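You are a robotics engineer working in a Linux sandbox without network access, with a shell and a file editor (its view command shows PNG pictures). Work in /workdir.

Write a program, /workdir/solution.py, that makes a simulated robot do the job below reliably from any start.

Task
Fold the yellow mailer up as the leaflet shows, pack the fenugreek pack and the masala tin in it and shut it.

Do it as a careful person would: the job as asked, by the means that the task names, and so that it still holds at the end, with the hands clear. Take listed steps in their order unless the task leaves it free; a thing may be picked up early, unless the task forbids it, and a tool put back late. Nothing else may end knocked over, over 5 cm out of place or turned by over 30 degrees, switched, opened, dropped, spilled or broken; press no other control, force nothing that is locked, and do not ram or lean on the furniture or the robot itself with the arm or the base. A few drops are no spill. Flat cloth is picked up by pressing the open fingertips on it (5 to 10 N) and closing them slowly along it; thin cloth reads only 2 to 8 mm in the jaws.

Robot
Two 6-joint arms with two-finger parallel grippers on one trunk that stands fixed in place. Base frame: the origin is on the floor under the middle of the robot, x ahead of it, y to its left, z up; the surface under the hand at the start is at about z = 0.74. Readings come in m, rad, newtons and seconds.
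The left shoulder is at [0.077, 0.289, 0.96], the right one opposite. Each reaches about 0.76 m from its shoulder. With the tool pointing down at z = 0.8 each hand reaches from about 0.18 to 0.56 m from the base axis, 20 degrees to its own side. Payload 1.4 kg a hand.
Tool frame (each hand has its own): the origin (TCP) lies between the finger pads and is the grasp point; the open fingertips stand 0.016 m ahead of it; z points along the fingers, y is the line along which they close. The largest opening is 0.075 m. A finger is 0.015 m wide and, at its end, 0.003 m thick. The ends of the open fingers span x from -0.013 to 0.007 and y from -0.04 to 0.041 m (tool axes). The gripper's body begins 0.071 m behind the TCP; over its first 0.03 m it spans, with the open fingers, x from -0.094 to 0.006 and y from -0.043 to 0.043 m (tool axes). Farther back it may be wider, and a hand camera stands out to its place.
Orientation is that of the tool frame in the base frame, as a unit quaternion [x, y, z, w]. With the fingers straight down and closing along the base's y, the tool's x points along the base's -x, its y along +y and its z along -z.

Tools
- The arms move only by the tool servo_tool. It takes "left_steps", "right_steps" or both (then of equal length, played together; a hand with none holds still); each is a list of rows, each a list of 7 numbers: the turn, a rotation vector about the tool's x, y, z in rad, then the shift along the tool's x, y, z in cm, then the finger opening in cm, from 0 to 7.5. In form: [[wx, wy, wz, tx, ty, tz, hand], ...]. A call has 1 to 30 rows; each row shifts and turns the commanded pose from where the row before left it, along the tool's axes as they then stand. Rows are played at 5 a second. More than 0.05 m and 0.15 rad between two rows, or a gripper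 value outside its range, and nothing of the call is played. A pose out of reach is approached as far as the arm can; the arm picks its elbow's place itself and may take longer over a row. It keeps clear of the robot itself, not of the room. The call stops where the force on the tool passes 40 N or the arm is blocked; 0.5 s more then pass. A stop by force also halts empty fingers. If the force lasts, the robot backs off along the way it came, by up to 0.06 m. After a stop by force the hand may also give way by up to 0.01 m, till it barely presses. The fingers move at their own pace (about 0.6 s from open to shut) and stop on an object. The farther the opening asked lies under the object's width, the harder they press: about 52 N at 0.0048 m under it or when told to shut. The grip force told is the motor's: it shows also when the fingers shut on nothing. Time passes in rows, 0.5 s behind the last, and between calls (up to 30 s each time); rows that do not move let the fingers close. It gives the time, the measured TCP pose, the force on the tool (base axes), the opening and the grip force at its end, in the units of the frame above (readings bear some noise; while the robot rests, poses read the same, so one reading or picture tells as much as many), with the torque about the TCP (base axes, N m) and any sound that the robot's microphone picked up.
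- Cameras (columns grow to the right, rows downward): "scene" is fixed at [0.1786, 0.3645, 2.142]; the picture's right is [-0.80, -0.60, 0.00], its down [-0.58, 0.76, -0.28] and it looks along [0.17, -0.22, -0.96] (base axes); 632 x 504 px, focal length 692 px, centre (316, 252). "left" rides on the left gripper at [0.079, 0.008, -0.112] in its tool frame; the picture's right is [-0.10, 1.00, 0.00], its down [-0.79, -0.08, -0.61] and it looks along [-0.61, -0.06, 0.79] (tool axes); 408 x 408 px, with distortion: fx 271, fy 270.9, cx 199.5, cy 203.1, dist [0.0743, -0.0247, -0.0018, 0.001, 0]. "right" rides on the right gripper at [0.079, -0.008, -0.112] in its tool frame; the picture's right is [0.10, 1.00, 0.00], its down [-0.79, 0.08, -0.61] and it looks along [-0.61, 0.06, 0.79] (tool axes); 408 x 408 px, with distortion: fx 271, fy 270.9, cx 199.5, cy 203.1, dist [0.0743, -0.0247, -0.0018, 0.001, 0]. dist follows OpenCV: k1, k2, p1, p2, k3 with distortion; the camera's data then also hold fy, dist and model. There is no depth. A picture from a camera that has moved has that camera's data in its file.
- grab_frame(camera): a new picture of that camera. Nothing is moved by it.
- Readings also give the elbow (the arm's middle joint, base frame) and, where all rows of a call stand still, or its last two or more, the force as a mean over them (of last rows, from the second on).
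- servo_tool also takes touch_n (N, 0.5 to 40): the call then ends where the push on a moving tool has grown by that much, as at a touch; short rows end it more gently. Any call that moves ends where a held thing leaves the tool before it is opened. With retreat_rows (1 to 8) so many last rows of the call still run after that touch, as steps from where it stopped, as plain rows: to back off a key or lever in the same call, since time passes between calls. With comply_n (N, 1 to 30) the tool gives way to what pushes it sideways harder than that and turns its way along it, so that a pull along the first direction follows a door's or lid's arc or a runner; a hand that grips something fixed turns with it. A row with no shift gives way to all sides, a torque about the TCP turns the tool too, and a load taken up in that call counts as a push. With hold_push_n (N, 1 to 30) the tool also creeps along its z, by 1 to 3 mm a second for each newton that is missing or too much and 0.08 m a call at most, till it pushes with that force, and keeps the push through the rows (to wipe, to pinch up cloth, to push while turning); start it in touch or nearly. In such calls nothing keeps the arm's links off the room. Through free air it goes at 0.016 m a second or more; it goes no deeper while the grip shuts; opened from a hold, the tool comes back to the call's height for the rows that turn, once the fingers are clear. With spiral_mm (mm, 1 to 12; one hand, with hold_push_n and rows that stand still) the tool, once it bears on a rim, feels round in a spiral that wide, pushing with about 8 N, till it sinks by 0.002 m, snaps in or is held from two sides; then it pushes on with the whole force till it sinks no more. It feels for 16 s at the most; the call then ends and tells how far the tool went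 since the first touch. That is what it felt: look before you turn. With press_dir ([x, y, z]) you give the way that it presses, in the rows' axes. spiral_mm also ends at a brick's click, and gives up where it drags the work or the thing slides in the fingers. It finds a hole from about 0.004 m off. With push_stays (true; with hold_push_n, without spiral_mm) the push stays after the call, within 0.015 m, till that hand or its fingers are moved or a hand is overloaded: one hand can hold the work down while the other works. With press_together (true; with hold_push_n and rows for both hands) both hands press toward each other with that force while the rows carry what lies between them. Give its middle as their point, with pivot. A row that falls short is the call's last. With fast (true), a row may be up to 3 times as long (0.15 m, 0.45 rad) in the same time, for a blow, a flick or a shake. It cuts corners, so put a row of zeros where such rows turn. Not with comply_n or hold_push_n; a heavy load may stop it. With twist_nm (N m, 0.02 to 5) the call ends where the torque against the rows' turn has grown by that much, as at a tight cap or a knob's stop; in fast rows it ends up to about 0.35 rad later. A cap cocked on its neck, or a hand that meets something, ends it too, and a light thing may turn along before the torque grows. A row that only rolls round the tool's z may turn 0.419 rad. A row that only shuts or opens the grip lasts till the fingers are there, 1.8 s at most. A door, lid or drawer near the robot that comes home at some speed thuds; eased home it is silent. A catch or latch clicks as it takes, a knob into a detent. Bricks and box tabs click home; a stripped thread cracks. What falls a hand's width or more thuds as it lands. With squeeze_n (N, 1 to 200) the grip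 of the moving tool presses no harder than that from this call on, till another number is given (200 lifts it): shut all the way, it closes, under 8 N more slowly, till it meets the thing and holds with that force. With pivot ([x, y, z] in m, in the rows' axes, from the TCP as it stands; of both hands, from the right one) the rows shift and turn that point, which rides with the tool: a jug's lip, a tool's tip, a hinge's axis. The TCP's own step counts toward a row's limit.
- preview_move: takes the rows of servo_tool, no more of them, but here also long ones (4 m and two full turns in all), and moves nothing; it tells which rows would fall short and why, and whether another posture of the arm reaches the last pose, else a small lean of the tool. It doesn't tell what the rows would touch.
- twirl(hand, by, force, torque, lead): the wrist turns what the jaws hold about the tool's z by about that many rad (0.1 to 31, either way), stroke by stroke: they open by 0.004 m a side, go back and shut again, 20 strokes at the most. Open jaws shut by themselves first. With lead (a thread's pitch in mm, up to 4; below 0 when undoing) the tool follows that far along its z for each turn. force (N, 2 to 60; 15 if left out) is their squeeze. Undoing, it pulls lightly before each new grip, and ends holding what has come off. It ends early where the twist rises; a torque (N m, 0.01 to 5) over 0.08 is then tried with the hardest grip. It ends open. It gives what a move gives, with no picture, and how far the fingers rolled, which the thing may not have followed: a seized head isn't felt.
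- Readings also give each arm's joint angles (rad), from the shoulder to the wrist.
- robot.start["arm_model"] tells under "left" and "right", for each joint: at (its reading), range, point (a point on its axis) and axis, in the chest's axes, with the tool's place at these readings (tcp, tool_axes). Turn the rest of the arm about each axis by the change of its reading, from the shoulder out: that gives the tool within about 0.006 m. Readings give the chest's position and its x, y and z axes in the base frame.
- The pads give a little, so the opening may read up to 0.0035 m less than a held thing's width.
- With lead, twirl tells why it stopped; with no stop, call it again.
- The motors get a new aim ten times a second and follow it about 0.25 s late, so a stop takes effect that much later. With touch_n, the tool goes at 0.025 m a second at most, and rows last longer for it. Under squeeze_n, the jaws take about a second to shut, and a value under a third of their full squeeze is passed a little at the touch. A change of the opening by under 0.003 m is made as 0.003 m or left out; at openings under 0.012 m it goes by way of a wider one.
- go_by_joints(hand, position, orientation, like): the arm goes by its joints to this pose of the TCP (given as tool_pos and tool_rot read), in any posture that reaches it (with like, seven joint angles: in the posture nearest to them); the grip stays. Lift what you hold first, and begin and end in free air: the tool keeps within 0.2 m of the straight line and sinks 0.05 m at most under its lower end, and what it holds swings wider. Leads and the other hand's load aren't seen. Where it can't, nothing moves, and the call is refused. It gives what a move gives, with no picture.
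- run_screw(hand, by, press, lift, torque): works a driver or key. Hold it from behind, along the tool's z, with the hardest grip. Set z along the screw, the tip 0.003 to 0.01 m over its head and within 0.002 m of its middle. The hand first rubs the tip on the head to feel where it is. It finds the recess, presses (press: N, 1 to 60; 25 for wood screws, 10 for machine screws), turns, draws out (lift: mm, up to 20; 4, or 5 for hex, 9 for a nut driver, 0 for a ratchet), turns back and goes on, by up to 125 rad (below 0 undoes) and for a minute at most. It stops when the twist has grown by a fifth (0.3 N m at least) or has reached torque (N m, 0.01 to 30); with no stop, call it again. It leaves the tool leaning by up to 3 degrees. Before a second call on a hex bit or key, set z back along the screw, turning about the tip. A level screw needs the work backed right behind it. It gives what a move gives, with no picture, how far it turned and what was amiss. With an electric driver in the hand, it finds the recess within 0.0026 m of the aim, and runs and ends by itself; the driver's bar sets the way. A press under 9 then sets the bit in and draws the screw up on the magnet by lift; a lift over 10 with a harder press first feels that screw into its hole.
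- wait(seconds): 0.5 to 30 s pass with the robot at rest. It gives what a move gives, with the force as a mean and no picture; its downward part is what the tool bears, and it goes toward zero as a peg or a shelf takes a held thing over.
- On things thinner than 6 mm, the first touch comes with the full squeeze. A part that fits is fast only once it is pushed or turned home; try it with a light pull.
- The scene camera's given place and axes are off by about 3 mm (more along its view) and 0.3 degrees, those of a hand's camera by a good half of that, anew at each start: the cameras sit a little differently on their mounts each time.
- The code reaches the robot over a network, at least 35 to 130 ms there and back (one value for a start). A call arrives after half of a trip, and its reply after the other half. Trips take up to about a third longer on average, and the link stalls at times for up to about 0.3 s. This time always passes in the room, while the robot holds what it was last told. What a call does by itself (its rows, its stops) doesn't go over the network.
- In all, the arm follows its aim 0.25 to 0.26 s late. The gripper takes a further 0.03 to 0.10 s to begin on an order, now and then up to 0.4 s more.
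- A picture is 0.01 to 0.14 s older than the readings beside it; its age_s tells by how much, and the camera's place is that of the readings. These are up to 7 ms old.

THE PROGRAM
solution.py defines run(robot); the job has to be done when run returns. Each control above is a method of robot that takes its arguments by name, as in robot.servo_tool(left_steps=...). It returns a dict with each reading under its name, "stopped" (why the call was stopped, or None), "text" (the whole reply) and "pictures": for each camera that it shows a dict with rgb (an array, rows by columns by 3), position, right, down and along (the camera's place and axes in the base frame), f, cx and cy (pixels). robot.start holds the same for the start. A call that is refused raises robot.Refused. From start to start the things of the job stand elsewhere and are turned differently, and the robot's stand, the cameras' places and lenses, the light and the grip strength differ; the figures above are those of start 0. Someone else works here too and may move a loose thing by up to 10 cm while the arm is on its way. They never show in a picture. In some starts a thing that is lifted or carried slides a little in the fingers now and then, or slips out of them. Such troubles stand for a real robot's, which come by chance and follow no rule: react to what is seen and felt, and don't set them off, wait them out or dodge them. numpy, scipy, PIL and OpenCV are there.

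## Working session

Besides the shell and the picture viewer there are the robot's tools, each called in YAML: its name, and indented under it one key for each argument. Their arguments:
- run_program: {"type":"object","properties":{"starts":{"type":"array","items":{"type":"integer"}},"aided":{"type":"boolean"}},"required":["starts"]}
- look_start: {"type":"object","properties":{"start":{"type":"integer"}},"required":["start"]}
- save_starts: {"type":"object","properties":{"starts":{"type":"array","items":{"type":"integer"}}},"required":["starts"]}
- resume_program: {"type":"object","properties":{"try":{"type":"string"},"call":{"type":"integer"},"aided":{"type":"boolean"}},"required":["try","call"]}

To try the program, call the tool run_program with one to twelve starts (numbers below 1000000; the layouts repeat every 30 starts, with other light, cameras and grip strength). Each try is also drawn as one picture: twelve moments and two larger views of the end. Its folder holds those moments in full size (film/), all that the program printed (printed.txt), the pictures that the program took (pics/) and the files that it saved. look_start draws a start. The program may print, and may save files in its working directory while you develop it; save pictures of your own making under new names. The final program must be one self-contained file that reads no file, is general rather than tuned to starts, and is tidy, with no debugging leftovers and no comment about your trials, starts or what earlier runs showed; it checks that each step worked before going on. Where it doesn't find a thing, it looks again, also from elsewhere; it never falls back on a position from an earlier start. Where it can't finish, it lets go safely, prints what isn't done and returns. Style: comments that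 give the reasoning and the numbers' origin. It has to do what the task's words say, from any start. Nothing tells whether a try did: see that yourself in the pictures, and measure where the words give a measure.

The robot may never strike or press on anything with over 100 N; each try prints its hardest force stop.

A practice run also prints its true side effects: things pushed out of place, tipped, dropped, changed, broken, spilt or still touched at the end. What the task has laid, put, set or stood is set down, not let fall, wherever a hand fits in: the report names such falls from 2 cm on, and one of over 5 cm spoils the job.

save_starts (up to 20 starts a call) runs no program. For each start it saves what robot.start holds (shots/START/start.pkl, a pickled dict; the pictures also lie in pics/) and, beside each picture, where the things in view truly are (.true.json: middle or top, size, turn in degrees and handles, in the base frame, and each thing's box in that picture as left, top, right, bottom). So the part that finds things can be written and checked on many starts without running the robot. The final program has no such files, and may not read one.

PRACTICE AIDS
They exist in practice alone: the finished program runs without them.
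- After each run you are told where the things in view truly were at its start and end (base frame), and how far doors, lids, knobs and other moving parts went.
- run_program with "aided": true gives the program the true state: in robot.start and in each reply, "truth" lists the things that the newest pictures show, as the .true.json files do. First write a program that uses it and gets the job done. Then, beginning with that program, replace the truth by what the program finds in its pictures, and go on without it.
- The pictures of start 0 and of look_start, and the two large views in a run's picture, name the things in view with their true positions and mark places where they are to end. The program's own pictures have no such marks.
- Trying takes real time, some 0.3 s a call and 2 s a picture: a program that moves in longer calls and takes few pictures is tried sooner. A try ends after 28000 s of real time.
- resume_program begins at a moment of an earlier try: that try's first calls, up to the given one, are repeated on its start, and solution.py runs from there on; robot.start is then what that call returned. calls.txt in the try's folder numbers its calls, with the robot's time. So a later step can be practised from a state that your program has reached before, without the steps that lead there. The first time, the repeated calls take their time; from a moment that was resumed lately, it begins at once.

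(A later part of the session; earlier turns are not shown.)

```bash
cd /workdir; wc -l src/*.py dev/*.py; cat src/d_watch.py
```

```text
   300 src/a_geometry.py
   365 src/b_ways.py
   277 src/c_motion.py
   399 src/d_sight.py
    85 src/d_watch.py
   560 src/e_job.py
    39 dev/base0.py
    10 dev/brief.py
    19 dev/cal.py
    96 dev/card.py
   121 dev/d_aid.py
    18 dev/dry.py
    26 dev/e1.py
     9 dev/e2.py
    20 dev/e3.py
     6 dev/ed.py
    12 dev/f1.py
    43 dev/feas.py
    29 dev/fita.py
    30 dev/fitc.py
    24 dev/fitc2.py
    13 dev/fitc3.py
    14 dev/fitk.py
   140 dev/geo.py
    36 dev/kin0.py
    26 dev/lab.py
    14 dev/lay.py
    22 dev/maps.py
    19 dev/ov.py
    28 dev/prim.py
    67 dev/rig1.py
    93 dev/rig2.py
   110 dev/rig3.py
   159 dev/rig4.py
   170 dev/rig5.py
    23 dev/sets.py
    23 dev/show.py
     6 dev/t.py
    11 dev/top.py
    59 dev/vis0.py
    56 dev/vtest.py
     3 dev/x.py
    31 dev/x_main.py
    63 dev/x_roll.py
     5 dev/z_run.py
  3679 total


# ---------------------------------------------------------------- keeping track of the box
FRONT, BACK = 'front wall', 'back wall'
LONG = ('floor', BACK, 'lid')
ROLLED = [(90, 90, 90), (78, 80, 80), (66, 75, 70)] + [(outer, top, inner) for outer in (42, 52, 62) for top, inner in (
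    (20, 3), (35, 5), (50, 5), (50, 25), (50, 45), (50, 62))]


class Watch(Rig):
    """Finds the box's place and the angles of its creases.  loose: the creases that were bent since the last survey."""

    def __init__(self, robot):
        super().__init__(robot)
        self.loose, self.clutter = set(), 0

    def angle(self, *names):
        return sum(self.angles.get(name, 0) for name in names)

    def locked(self, side):
        return self.angle(side + ' wall top', side + ' inner wall') > 165 and self.angle(side + ' outer wall') > 84

    def view(self, camera):
        picture, hand = self.robot.grab_frame(camera=camera)['pictures'][camera], self.hands.get(camera)
        view = View(picture, self.hands.values(), hand)
        if not hand:
            view.card *= 1 - self.clutter
        elif hand.width > 60 and (seat := seat_of(view)) is not None:
            hand.seats.append(seat)
            hand.seat = np.median(hand.seats, axis=0)
            view = View(picture, self.hands.values(), hand)
        return view

    def options(self, name, angles):
        """The states to choose from for a crease."""
        now, loose = angles[name], name in self.loose
        if name == 'floor':
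            lifted = np.arange(0, 58, 4) if BACK in self.loose else np.arange(-6, 7, 3) + angles[BACK]
            return [{'floor': tilt, BACK: angle} for angle in lifted for tilt in {0, angle * (8 < angle < 58)}] * bool(min(lifted) < 50)
        if name in LONG:
            wide = np.arange(-10, 101, 4) if loose else np.arange(-15, 16, 3) + now
            return [{name: angle} for angle in wide] * bool(angles['floor'] == 0 and (loose or angles[BACK] > 8))
        if name.endswith('outer wall') and loose:
            names = [name.split()[0] + part for part in WALL_PARTS]
            return [dict(zip(names, state)) for state in [(angle, 0, 0) for angle in range(0, 80, 7)] + ROLLED * (names[1] in self.loose)]
        if loose and not name.endswith(WALL_PARTS):
            return [{name: angle} for angle in range(-7, 106, 7)]
        return [{name: now + by} for by in (-14, -7, 7, 14)] * bool(name == FRONT and now > 15)

    def spreads(self, angles, bent):
        """A crease that has never been bent lies flat to within a degree, and a locked wall holds its ears square."""
        fixed = [side + part for side in SIDES for part in (*WALL_PARTS, ' front ear', ' back ear')
                 if angles[side + ' wall top'] > 84 and angles[side + ' outer wall'] > 84]
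        return [0.01 if name in fixed or (name == 'floor' and angles[name] == 0)
                else bent if abs(angles[name]) > 3 or (name == 'lid' and angles[BACK] > 50) else 1 for name in NAMES]

    def locate(self, views, far, turns):
        """Silhouettes give the rough place and state, edges set the hands' cameras right, and then all is done again."""
        fit = Fit(views, place_of(self.box), self.angles)
        fit.slide(far, turns)
        for closely in (False, True):
            for name in NAMES:
                if options := self.options(name, fit.angles()):
                    fit.scan(options, closely and name not in LONG)
            if not closely:
                fit.slide(25, range(-4, 5, 2))
            reaches = (8, 6, 4, 3, 2, 2) if closely else (40, 30) * (not all(hand.sighted for hand in self.hands.values())) + (20, 14, 10, 6, 4, 3)
            fit.trust([6, 6, 2] + self.spreads(fit.angles(), 5 if closely else 3)).refine(reaches)
        return fit

    def survey(self):
        views = [self.view(camera) for camera in ('scene', *SIDES)]
        fit = self.locate(views, 120, range(-32, 33, 4))
        self.adopt(fit)
        return fit

    def adopt(self, fit):
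        self.box, self.angles, self.loose = lying(*fit.x[:3]), fit.angles(), set()
        self.angles['floor'] = self.angles[BACK] * (self.angles['floor'] > 4)
        for side in filter(self.locked, SIDES):
            self.angles.update({side + part: 90 for part in (*WALL_PARTS, ' front ear', ' back ear')})
        for k, view in enumerate(fit.views):
            met = fit.met[fit.view_of == k]
            if view.rider and len(met) > 30 and met.mean() > 0.45:
                view.rider.learn(fit.x[fit.error(k)], np.linalg.inv(fit.sureness)[fit.error(k), fit.error(k)])
```

```bash
cd /workdir; cat src/e_job.py | head -420
```

```text
# ---------------------------------------------------------------- the job
FRONT, BACK = 'front wall', 'back wall'
WINGS = ('left wing', 'right wing')
SIDEWAYS = [(s * a, b) for s in (-1, 1) for a in (35, 45, 55, 65, 75) for b in (-20, -10, 0, 10, 20, 30)]
FLOOR_SPOTS = [(u, v, 0) for u in (-80, -40, 0, 40, 80) for v in (-30, 0, 25)]
WALL_SPOTS = [(u, v, 0) for u in (-158, 158) for v in (-25, 0, 20)]
PLACES = np.array([(x, y, yaw) for x in (*range(270, 320, 10), *range(320, 490, 20)) for y in range(-80, 410, 40) for yaw in range(-135, -50, 10)], float)
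LID_SPOTS = [(side + ' wing', (s * 130, 200), (s * 122, 200)) for side, s in SIGN.items()] + [('flap', (u, 265)) for u in (-68, 68)]
HOME = np.array([400, 190, -113])


PERCHES = lattice((100, -520, 960), (460, 680, 1140), 60)


def aimed(eyes, target, roll):
    """Tool poses that put the camera at these places and the target into the free upper half of its picture."""
    along = unit(target - eyes)
    level = unit(np.cross(Z, along))
    axes = np.stack([np.cross(level, along), level, along], -1) @ spin(Z, np.radians(roll)) @ spin(Y, np.radians(17))
    return frame(axes, eyes) @ shift((-79, 0, 112))


class Job(Sight):
    def perch(self, hand, boxes, far=400, watch=None, shun=None):
        """Send a hand to wait beside the box, with its camera on it, out of the scene camera's way and clear of the
        postures that the other arm is to take."""
        points = np.vstack([moved(box, cloud(self.angles)[::20]) for box in boxes])
        target, watch = moved(boxes[-1], (0, 45, 20)), points if watch is None else watch
        poses = np.vstack([aimed(PERCHES, target, roll) for roll in (-40, 0, 40, 140, 180, 220)])
        q, margin = hand.roughly(poses)
        good = (margin > 0.15) & (trunk_gap(poses) > 25)
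        poses, q = poses[good], q[good]
        hull, links = moved(poses, HULL), bones(forward(hand.side, q)[1])
        near = cKDTree(points).query(hull[:, ::3])[0].min(-1)
        arm = np.concatenate([links[:, 3:], moved(poses, BLOCKS.mean(1)), poses[:, None, :3, 3]], 1) - self.eye
        aside = np.sqrt(np.maximum((arm ** 2).sum(-1)[..., None] - (arm @ unit(watch - self.eye).T) ** 2, 0)).min(1)
        sight = moved(poses, (79, 0, -112)) - target
        cost = 12 * (aside < 65).mean(1) + abs(np.linalg.norm(sight, axis=1) - far) / 80 + abs(unit(sight)[:, 2] - 0.62) * 4 \
            + np.maximum(150 - near, 0) / 25 + joint_distance(q, hand.goal) / 600 \
            + np.maximum((poses[:, 1, 3] - target[1]) * SIGN[hand.side] + 100, 0) / 10 \
            + 99 * ((self.ground.above(hull).min(-1) < 30) | (hull[..., 2].min(-1) < TABLE + 60) | (links[..., 1].min(-1) < -560))
        best = np.argsort(cost)[:300]
        others = [self.hands[other(hand.side)].q, *([] if shun is None else shun)]
        gap = np.min([arms_gap(hand.side, q[best], one) for one in others], 0)
        best = best[(cost[best] + np.maximum(70 - gap, 0) / 5).argmin()]
        if joint_distance(q[best], hand.goal) > 30:
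            self.travel(hand, poses[best], 75)

    def review(self):
        """Both hands aside, the one that lies on top first, and a look with all three cameras."""
        for hand in sorted(self.hands.values(), key=lambda hand: -hand.pose()[2, 3]):
            self.perch(hand, [self.box])
        self.survey()

    def get_bearings(self):
        """Find the blank and what stands around it, with both arms far out of the picture."""
        self.eye = camera_pose(self.robot.start['pictures']['scene'])[:3, 3]
        for wide in (False, True):
            if wide:
                for hand in sorted(self.hands.values(), key=lambda hand: -abs(hand.pose()[1, 3])):
                    self.perch(hand, [self.box], 560, flat(lattice((230, -420), (700, 520), 60)) + TABLE * Z)
            view = self.view('scene')
            self.box = lying(*find_blank(view)[1])
            self.ground = Ground(view, self.box, [find_item(view, name)[1] for name in ITEMS])
        self.review()

    def plan(self, work, hold=None, drags=2):
        """Choose hand and ways.  Where the box lies badly for all of them, it is first drawn to a better place."""
        for attempt in range(drags + 1):
            best = choose(self.hands, self.box, self.ground, work, hold)
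            if attempt == drags or (best and best[0] > work.merit.max() + (hold.merit.max() - 1.3 if hold else 0) + 0.5):
                break
            haul = None
            with suppress(Trouble):
                haul = self.better_place(work, hold, best[0] + 0.45 if best else -9)
            if haul is None:
                break
            self.drag(*haul)
        if best is None:
            raise Trouble('no way to get at it')
        note('plan %.2f %s room %.0f' % (best[0], best[1], work.room[best[2]]), hold and self.tell(hold.poses[best[3], 0]), self.tell(work.poses[best[2], 1]))
        _, side, i, j = best
        first, poses = (other(side), hold.poses[j]) if hold else (side, work.poses[i])
        idle, q = self.hands[other(first)], self.hands[first].roughly(self.box @ poses)[0]
        if arms_gap(first, q, idle.q).min() < (35 if hold else 50):
            self.perch(idle, [self.box], shun=q)
        return self.hands[side], i, j

    def better_place(self, work, hold, least):
        """(goal, hand, poses) of a haul to where the ways score better, or towards there; or None."""
        start, held = place_of(self.box), {**self.angles, FRONT: max(self.angle(FRONT), 80)}
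        for gripped in (True, False)[self.angle(FRONT) < 36:]:
            ways = pinch_ways(FRONT, [self.angles, held], held) if gripped else \
                hold_ways([self.angles] * 2, [(u, 95 * (self.angle('floor') > 8), abs(u) / 250) for u in (-50, 0, 50)])
            here = {side: ways.ranked(hand, self.box, self.ground, 0.08, 999) for side, hand in self.hands.items()}
            if any(here.values()):
                break
        # A fingertip pressed on the floor cannot turn the blank.
        places = PLACES if gripped else np.unique(PLACES * (1, 1, 0) + start * Z, axis=0)
        places = places[self.ground.bears(lying(*places.T), self.angles)]
        toll = sum(np.linalg.norm((places - to) * (1, 1, 3), axis=1) for to in (start, HOME)) / 500
        hopes = np.array([[work.hope(hand, lying(*place), self.ground) for place in places] for hand in self.hands.values()]) - toll
        likely = [i for i in dict.fromkeys(np.argsort(-hopes).T.ravel()) if hopes[:, i].max() > -9]
        best, worth = None, -9
        for count, i in enumerate(likely[:30 if least > -9 else 150]):
            if best and count >= 30:
                break
            found = choose(self.hands, lying(*places[i]), self.ground, work, hold, 0.13)
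            for share in (1, 0.7, 0.4) if found and found[0] > least else ():
                goal, value = start + (places[i] - start) * share, found[0] - toll[i] - 3 * (1 - share)
                if value > worth and abs(goal - start).max() > 8 and (carrier := self.carrier(ways, here, goal)):
                    best, worth = (goal, *carrier), value
        return best

    def carrier(self, ways, here, goal):
        """The best (hand, poses) that can draw the box from where it lies to a goal, or None."""
        found, heading = [], unit(moved(inverse(self.box), lying(*goal)[:3, 3]))
        for side, hand in self.hands.items() if self.ground.bears(lying(*goal), self.angles) else ():
            there = {i: (score, q) for score, i, q in ways.ranked(hand, lying(*goal), self.ground, 0.08, 999)}
            # A pressed finger that points the way it goes digs in.
            found += [(score + there[i][0] - ways.press / 4 * max(ways.poses[i, 0, :3, 2] @ heading, 0), side, i)
                      for score, i, q in here[side] if i in there and abs(q - there[i][1]).max() < 2]
        return found and (self.hands[max(found)[1]], ways.poses[max(found)[2]])

    def drag(self, goal, hand, poses):
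        """Draw the box over the table: by a wall that stands up, else by a fingertip pressed on its floor."""
        note('drag', place_of(self.box), goal)
        ends, pinned = np.array([self.box, lying(*goal)]), len(poses) == 1
        self.perch(self.hands[other(hand.side)], ends, shun=hand.roughly(ends @ poses[-1])[0])
        self.brace(hand, poses, 12 if pinned else 0)
        steps = [inverse(self.box) @ lying(*p) for p in np.linspace(place_of(self.box), goal, 4)]
        force = 7 * unit(steps[-1][:3, 3]) - 12 * Z if pinned else NO_FORCE
        self.move(hand, [(step @ poses[-1], 0, force) for step in steps], step=16, swing=0.06)
        self.box = lying(*goal)
        self.unbrace(hand)
        self.review()

    def pinch(self, hand, near, held, force=NO_FORCE):
        self.move(hand, [near], step=15, hold=1)
        self.move(hand, [(near, 16), (held, 0, force)], step=5, hold=4, squeeze_n=40)
        if hand.width < 1:
            raise Trouble('the jaws shut on nothing')

    def let_go(self, hand, pose, aside=0):
        """A wall that springs back against a finger would ride up with it, so the jaws can open more to the front."""
        pose = shift(-aside * Y) @ pose
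        self.move(hand, [(pose, 26 + 1.8 * aside)] * 4 + [pose @ shift(-45 * Z)], hold=0)

    def brace(self, hand, poses, press=None):
        """Take hold of the box: one pose pins it to the table, several grip its front wall."""
        self.holds[hand.side] = poses
        if len(poses) == 1:
            rise = max(61.5 - moved(poses[0], TIP)[1], 0) * np.tan(np.radians(min(self.angle('floor'), 50)))
            self.travel(hand, self.box @ shift((25 + rise) * Z) @ poses[0], 0)
            self.move(hand, [shift(8 * Z) @ poses[0], poses[0]], step=12, hold=1)
            self.angles['floor'] *= rise == 0
            self.move(hand, [(poses[0], None, -part * (press or 16) * Z) for part in (0.3, 0.6, 1)])
        else:
            self.travel(hand, self.box @ poses[0], 44)
            self.look(hand)
            self.pinch(hand, poses[1], poses[2], -(10 if press is None else press) * Z)

    def unbrace(self, hand):
        poses, pose = self.holds.pop(hand.side), self.at(hand)
        if len(poses) == 1:
            self.move(hand, [(pose, None, -8 * Z), pose, shift(20 * Z) @ pose], hold=0)
        else:
            self.let_go(hand, poses[2], 10)

    def engage(self, hand, down, press):
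        """Press the open fingertips down and shut the jaws slowly.  Tells whether they hold the ear by two edges."""
        self.move(hand, [down, (down, None, -3 * Z)], hold=1)
        self.move(hand, [(down, None, -press * part * Z) for part in (0.5, 1)], hold=1)
        widths = np.arange(Bite.SPAN - 8, max(hand.width - 2, Bite.SPAN), 3)[::-1]
        self.move(hand, [(down, width, -press * Z) for width in widths], hold=2, squeeze_n=28)
        return hand.width > Bite.SPAN - 3.5

    def bite(self):
        tilts = {tilt: bite_ways(self.angles, tilt) for tilt in (62, 52, 42)}
        self.plan(tilts[42])
        most = next((tilt for tilt in (62, 52) if (choose(self.hands, self.box, self.ground, tilts[tilt]) or [-9])[0] > 0.9), 42)
        hand, i, _ = self.plan(tilts[most], drags=0)
        bite = tilts[most].details[i]
        self.travel(hand, self.box @ bite.pose(0, 28), 75)
        for tilt, press in ((-0.5, 18), (1.5, 22), (-2, 18), (0.5, 24)):
            self.look(hand)
            self.move(hand, [(bite.pose(tilt, 9), 75)], step=20)
            self.settle(hand)
            try:
                held = self.engage(hand, bite.pose(tilt), press)
            except Trouble as trouble:
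                note(trouble)
                held = self.engage(hand, bite.pose(tilt), 13)
            note(' engaged', tilt, '%.1f' % hand.width)
            if held:
                with suppress(Slip):
                    self.move(hand, [(bite.pose(tilt), None, -15 * Z) for tilt in np.linspace(0, most, 7)[1:]], swing=0.045, hold=0, squeeze_n=28)
                note(' levered', most, '%.1f' % hand.width)
                if hand.width > Bite.SPAN - 5:
                    break
            # The inner finger may stick in the cut: the outer one, now on top of the card, levers it out.
            self.move(hand, [(bite.pose(0), Bite.SPAN - 10, -6 * Z), (bite.pose(-9, 4), None, -10 * Z), bite.pose(-9, 8), (bite.pose(0, 28), 75)], hold=0)
        else:
            raise Trouble('the jaws got no hold')
        self.wait(2)
        back = bite.pose(most - 24)
        self.move(hand, [(back, None, -6 * Z)], swing=0.07, hold=0, squeeze_n=28)
        self.move(hand, [back, (back, hand.width + 4)], hold=2)
        self.move(hand, [back @ shift(-14 * Z), (bite.pose(most - 30, 45), 75)], hold=0)
        self.review()

    def fold(self, name, path, entry, holds, back, press=0):
        """Pinch a panel and carry it through these states, then part of the way back."""
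        work = pinch_ways(name, path, entry)
        hold = holds and holds(path)
        hand, i, j = self.plan(work, hold)
        helper = self.hands[other(hand.side)]
        if hold:
            self.brace(helper, hold.poses[j])
        self.travel(hand, self.box @ work.poses[i, 0], 44)
        self.look(hand)
        self.pinch(hand, *work.poses[i, 1:3], -press * Z)
        parts = np.linspace(0, 1, 13)
        arc = [folded(between([entry] + path[1:], part))[INDEX[name]] @ work.details[i] for part in parts]
        self.move(hand, [(pose, 0, -press * Z) for pose in arc[1:]], step=14)
        self.wait(4)
        arc = [pose for pose, part in zip(arc, parts) if part >= back][::-1]
        self.move(hand, [(pose, 0, -press / 2 * Z) for pose in arc])
        self.let_go(hand, arc[-1], 10 * (name == FRONT))
        if hold:
            self.unbrace(helper)
        self.review()

    def shove(self, hand, work, i, path, spring, force=0):
        """Push the card along a path and follow it back as far as it springs.  The force, which the arm would not
        give by itself, grows from a fourth on the way to the whole at the end."""
        self.travel(hand, self.box @ work.poses[i, 0], 0)
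        self.look(hand)
        self.move(hand, [work.poses[i, 1]], step=15, hold=0)
        span = max(abs(goal - path[0].get(name, 0)) for name, goal in path[-1].items())
        parts = np.linspace(0, 1, int(span / 8) + 2)
        arc = [pushing(path, *work.details[i], part) for part in parts]
        normals = [folded(between(path, part))[INDEX[work.details[i][0][0]], :3, 2] for part in parts]
        self.move(hand, [(pose, 0, force * min(part, 0.25) * normal) for pose, part, normal in zip(arc, parts, normals)], step=14)
        self.move(hand, [(arc[-1], 0, force * part * unit(normals[-1] - 0.3 * Z)) for part in np.minimum(np.arange(0.25, 2, 0.1), 1)])
        back = [pose for pose, part in zip(arc, parts) if (1 - part) * span < spring + 15][::-1]
        self.move(hand, back + [back[-1] @ shift(-45 * Z)], hold=0)

    def push(self, changes, spots, holds, touching=(), spring=65, sways=((0, 0),), leans=LEANS, force=0):
        path = [{**self.angles, **({'floor': 0} if holds else {}), **change} for change in [{}] + changes]
        work, hold = push_ways(path, spots, touching, sways, leans), holds and holds([self.angles] + path if self.angle('floor') else path)
        hand, i, j = self.plan(work, hold)
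        holder = self.hands[other(hand.side)]
        if hold:
            self.brace(holder, hold.poses[j])
        self.shove(hand, work, i, path, spring, force)
        if hold:
            self.unbrace(holder)
        self.review()

    def ear(self, side, wall, inward):
        s, name, up = SIGN[side], f'{side} {wall.split()[0]} ear', self.angles[wall]
        start = self.angles.get(name, 0)
        changes = [{name: start + (142 - start) * part, wall: up + give} for part, give in ((.25, 4), (.5, 1), (.75, -4), (1, -8))]
        if wall == FRONT:
            spots, sways = [(name, (s * (143 - inward), -84), (s * (138 - inward), -84))], [(0, 0), (-25 * s, 0)]
        else:
            spots, sways = [(name, (s * (145 - inward), 98), (s * (142 - inward), 98))], [(-30 * s, -25), (-50 * s, -20)]
        self.push(changes, spots, pins(FLOOR_SPOTS + [(-s * 125, v, 0.5) for v in (-20, 10)]), (), 60, sways)

    def beside(self, hand, ways):
        """The best way for a hand while the other one stays where it is."""
        for _, i, q in ways.ranked(hand, self.box, self.ground, 0.08):
            if arms_gap(hand.side, q, self.hands[other(hand.side)].q).min() > 15:
                return i
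        raise Trouble('no way past the other arm')

    def raise_side(self, side):
        """The box is lifted by its front wall, so that a fingertip gets under the flat side wall and can push it up."""
        work = roll_ways(Roll.RAISE, side, {**self.angles, FRONT: 81})
        hold = grip_ways([self.angles] + [stage[0] for stage in work.stages[2:]], 81)
        hand, i, j = self.plan(work, hold)
        holder, roll, grip = self.hands[other(hand.side)], work.details[i], hold.poses[j, 2]
        self.brace(holder, hold.poses[j])
        self.angles[FRONT] = 81
        self.travel(hand, self.box @ work.poses[i, 0], 0)
        self.look(hand)
        if roll.flat:
            self.move(holder, [shift(34 * Z) @ grip], step=8, hold=0)
            self.move(hand, [work.poses[i, 0] @ shift(35 * Z)], step=15, hold=1)
            self.settle(hand)
            self.move(hand, [work.poses[i, 1]], step=10)
            self.move(holder, [grip, (grip, None, -10 * Z)], step=6, hold=0)
        self.move(hand, [roll.at(step)[:2] for step in np.linspace(0, 3, 13)], step=14)
        self.wait(2)
        back = [roll.at(step)[0] for step in np.linspace(3, 1, 5)]
        self.move(hand, back + [back[-1] @ shift(-45 * Z)], hold=0)
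        self.unbrace(holder)
        self.review()

    def nudge(self, hand, change, *choices):
        """A light push on the lid while the other hand holds the box; choices: lists of spots, the better first."""
        path = [dict(self.angles), {**self.angles, **change}]
        for spots in choices:
            with suppress(Trouble):
                ways = push_ways(path, spots, (BACK, 'lid'), leans=SIDEWAYS + LEANS[::2])
                i = self.beside(hand, ways)
                break
        else:
            raise Trouble('no way to nudge the lid')
        note('nudge', ways.details[i][0], self.tell(ways.poses[i, 1]))
        self.shove(hand, ways, i, path, 20)

    def locked(self, side):
        return self.angle(side + ' wall top', side + ' inner wall') > 165

    def roll(self, side):
        wing, second = side + ' wing', self.locked(other(side))
        lid = {BACK: 88, 'lid': 4, wing: 2} if second else {BACK: 88, 'lid': max(self.angle('lid'), 9), wing: self.angle(wing) + 4}
        work = roll_ways(Roll.OVER, side, {**self.angles, FRONT: 87, **lid})
        hold = grip_ways([self.angles] + [stage[0] for stage in work.stages[2:]])
        hand, i, j = self.plan(work, hold)
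        holder, roll = self.hands[other(hand.side)], work.details[i]
        self.brace(holder, hold.poses[j])
        self.angles[FRONT] = 87
        if second:
            self.nudge(hand, {'lid': -8, wing: -18}, [(wing, (SIGN[side] * 134, v)) for v in (195, 210)])
            self.angles.update({'lid': 2, wing: 0})
        elif self.angle(BACK) < 80:
            self.nudge(hand, {BACK: 94}, LID_SPOTS[2:], LID_SPOTS)
            self.angles[BACK] = 84
        self.travel(hand, self.box @ work.poses[i, 0], 0)
        self.look(hand)
        self.move(hand, [roll.at(step)[:2] for step in np.arange(0, 2.1, 0.2)], step=12, hold=0, squeeze_n=200)
        clicks = self.clicks
        self.insist(hand, roll, 2, 8, 20, squeeze_n=35)
        with suppress(Slip):
            self.move(hand, [roll.at(step)[:2] for step in (8.25, 8.5, 8.75)] + [(roll.at(9)[0], 0)], hold=8, squeeze_n=28)
        end = roll.at(10)[0]
        for squeeze, press in ((20, 0), (12, 12), (30, 22)):
            if self.clicks == clicks:
                with suppress(Slip):
                    self.move(hand, [(end, 0, -press * Z)], hold=5, swing=0.04, squeeze_n=squeeze)
        self.move(hand, [(end, hand.width + 20)] * 4 + [end @ shift(-75 * Z)], hold=0, squeeze_n=200)
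        if self.clicks > clicks:
            top = upright(roll.heading, 0, roll.ahead, (SIGN[side] * 97.5, -10, 66))
            self.move(hand, [(shift(15 * Z) @ top, 0)] * 3)
            self.settle(hand)
            for press in (0, 8, 14, 20, 26):
                self.move(hand, [(top, 0, -press * Z)], step=8)
            self.move(hand, [top, shift(20 * Z) @ top], hold=0)
        self.unbrace(holder)
        self.review()

    def picks(self, hand, item, size):
        """For each grip, the tool pose with the least roll that takes the item where it lies, or None."""
        found, card = [], moved(self.box, cloud(self.angles))
        for lean, flip in GRIPS:
            poses = np.array([item @ side_grip(size, lean, roll, flip) for roll in (0, 5, -5, 10, -10)])
            stops = np.stack([poses, shift(60 * Z) @ poses], 1)
            good = (hand.roughly(stops)[1].min(1) > 0.12) & (trunk_gap(stops).min(1) > 15) \
                & (self.ground.above(moved(poses, CORNERS)).min(1) > 0) & (body_gap(moved(inverse(poses), card)).min(1) > 12)
            found.append(poses[good.argmax()] if good.any() else None)
        return found

    def pack(self, name, rest):
        size = ITEMS[name][0]
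        work, item = place_ways(self.angles, size, rest), self.find(name)
        work.barred = {side: np.array([pose is None for pose in self.picks(hand, item, size)])[work.details]
                       for side, hand in self.hands.items()}
        hand, i, _ = self.plan(work)
        for _ in range(4):
            pose = self.picks(hand, item, size)[work.details[i]]
            if pose is None:
                raise Trouble(f'the {name} is out of reach')
            self.travel(hand, shift(60 * Z) @ pose, 75)
            item, before = self.find(name, hand, item), item
            if np.linalg.norm(item[:3, 3] - before[:3, 3]) < 25:
                break
        pose = inverse(self.box) @ item @ inverse(before) @ pose
        self.move(hand, [shift(25 * Z) @ pose], step=20)
        self.settle(hand)
        self.move(hand, [pose], step=10)
        self.move(hand, [(pose, size[1] - 10)], hold=6, squeeze_n=9)
        note(' holds %.1f' % hand.width)
        hand.load = moved(inverse(side_grip(size, GRIPS[work.details[i]][0], 0, GRIPS[work.details[i]][1])),
                          lattice((-size[0] / 2, -size[1] / 2, 0), (size[0] / 2, size[1] / 2, size[2]), 20))
        try:
            self.move(hand, [shift(60 * Z) @ pose], step=15, squeeze_n=9)
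            if abs(hand.width - size[1]) > 6:
                raise Trouble(f'the {name} is not in the jaws')
            self.travel(hand, self.box @ work.poses[i, 0], size[1] - 10, 0.6, 9)
            self.look(hand)
            self.move(hand, [work.poses[i, 0]], squeeze_n=9)
            self.settle(hand)
            down = work.poses[i, 2]
            self.move(hand, [shift(8 * Z) @ down], step=12, hold=1, squeeze_n=9)
            self.move(hand, [down, (down, None, -3 * Z)], step=4, squeeze_n=9)
        finally:
            hand.load = hand.load[:0]
        self.move(hand, [(down, size[1] + 8)] * 3 + [shift(15 * Z) @ work.poses[i, 0]], hold=0, squeeze_n=200)
        self.review()

    def angle(self, *names):
        return sum(self.angles.get(name, 0) for name in names)

    def work_off(self, *steps):
        """Steps are (what, due, act, tries).  The first that is due is done, till the pictures show none due.  One that
        has just failed waits for the others, which may get the box into a better place."""
        tried, failed = dict.fromkeys([step[0] for step in steps], 0), set()
        while due := [step for step in steps if step[1]()]:
            left = [step for step in due if tried[step[0]] < step[3]]
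            if not left:
                raise Trouble(due[0][0])
            what, _, act, _ = min(left, key=lambda step: step[0] in failed)
            note('--', what, tried[what])
            tried[what] += 1
            try:
                self.attempt(what, act, tried[what] - 1)
                failed.clear()
```

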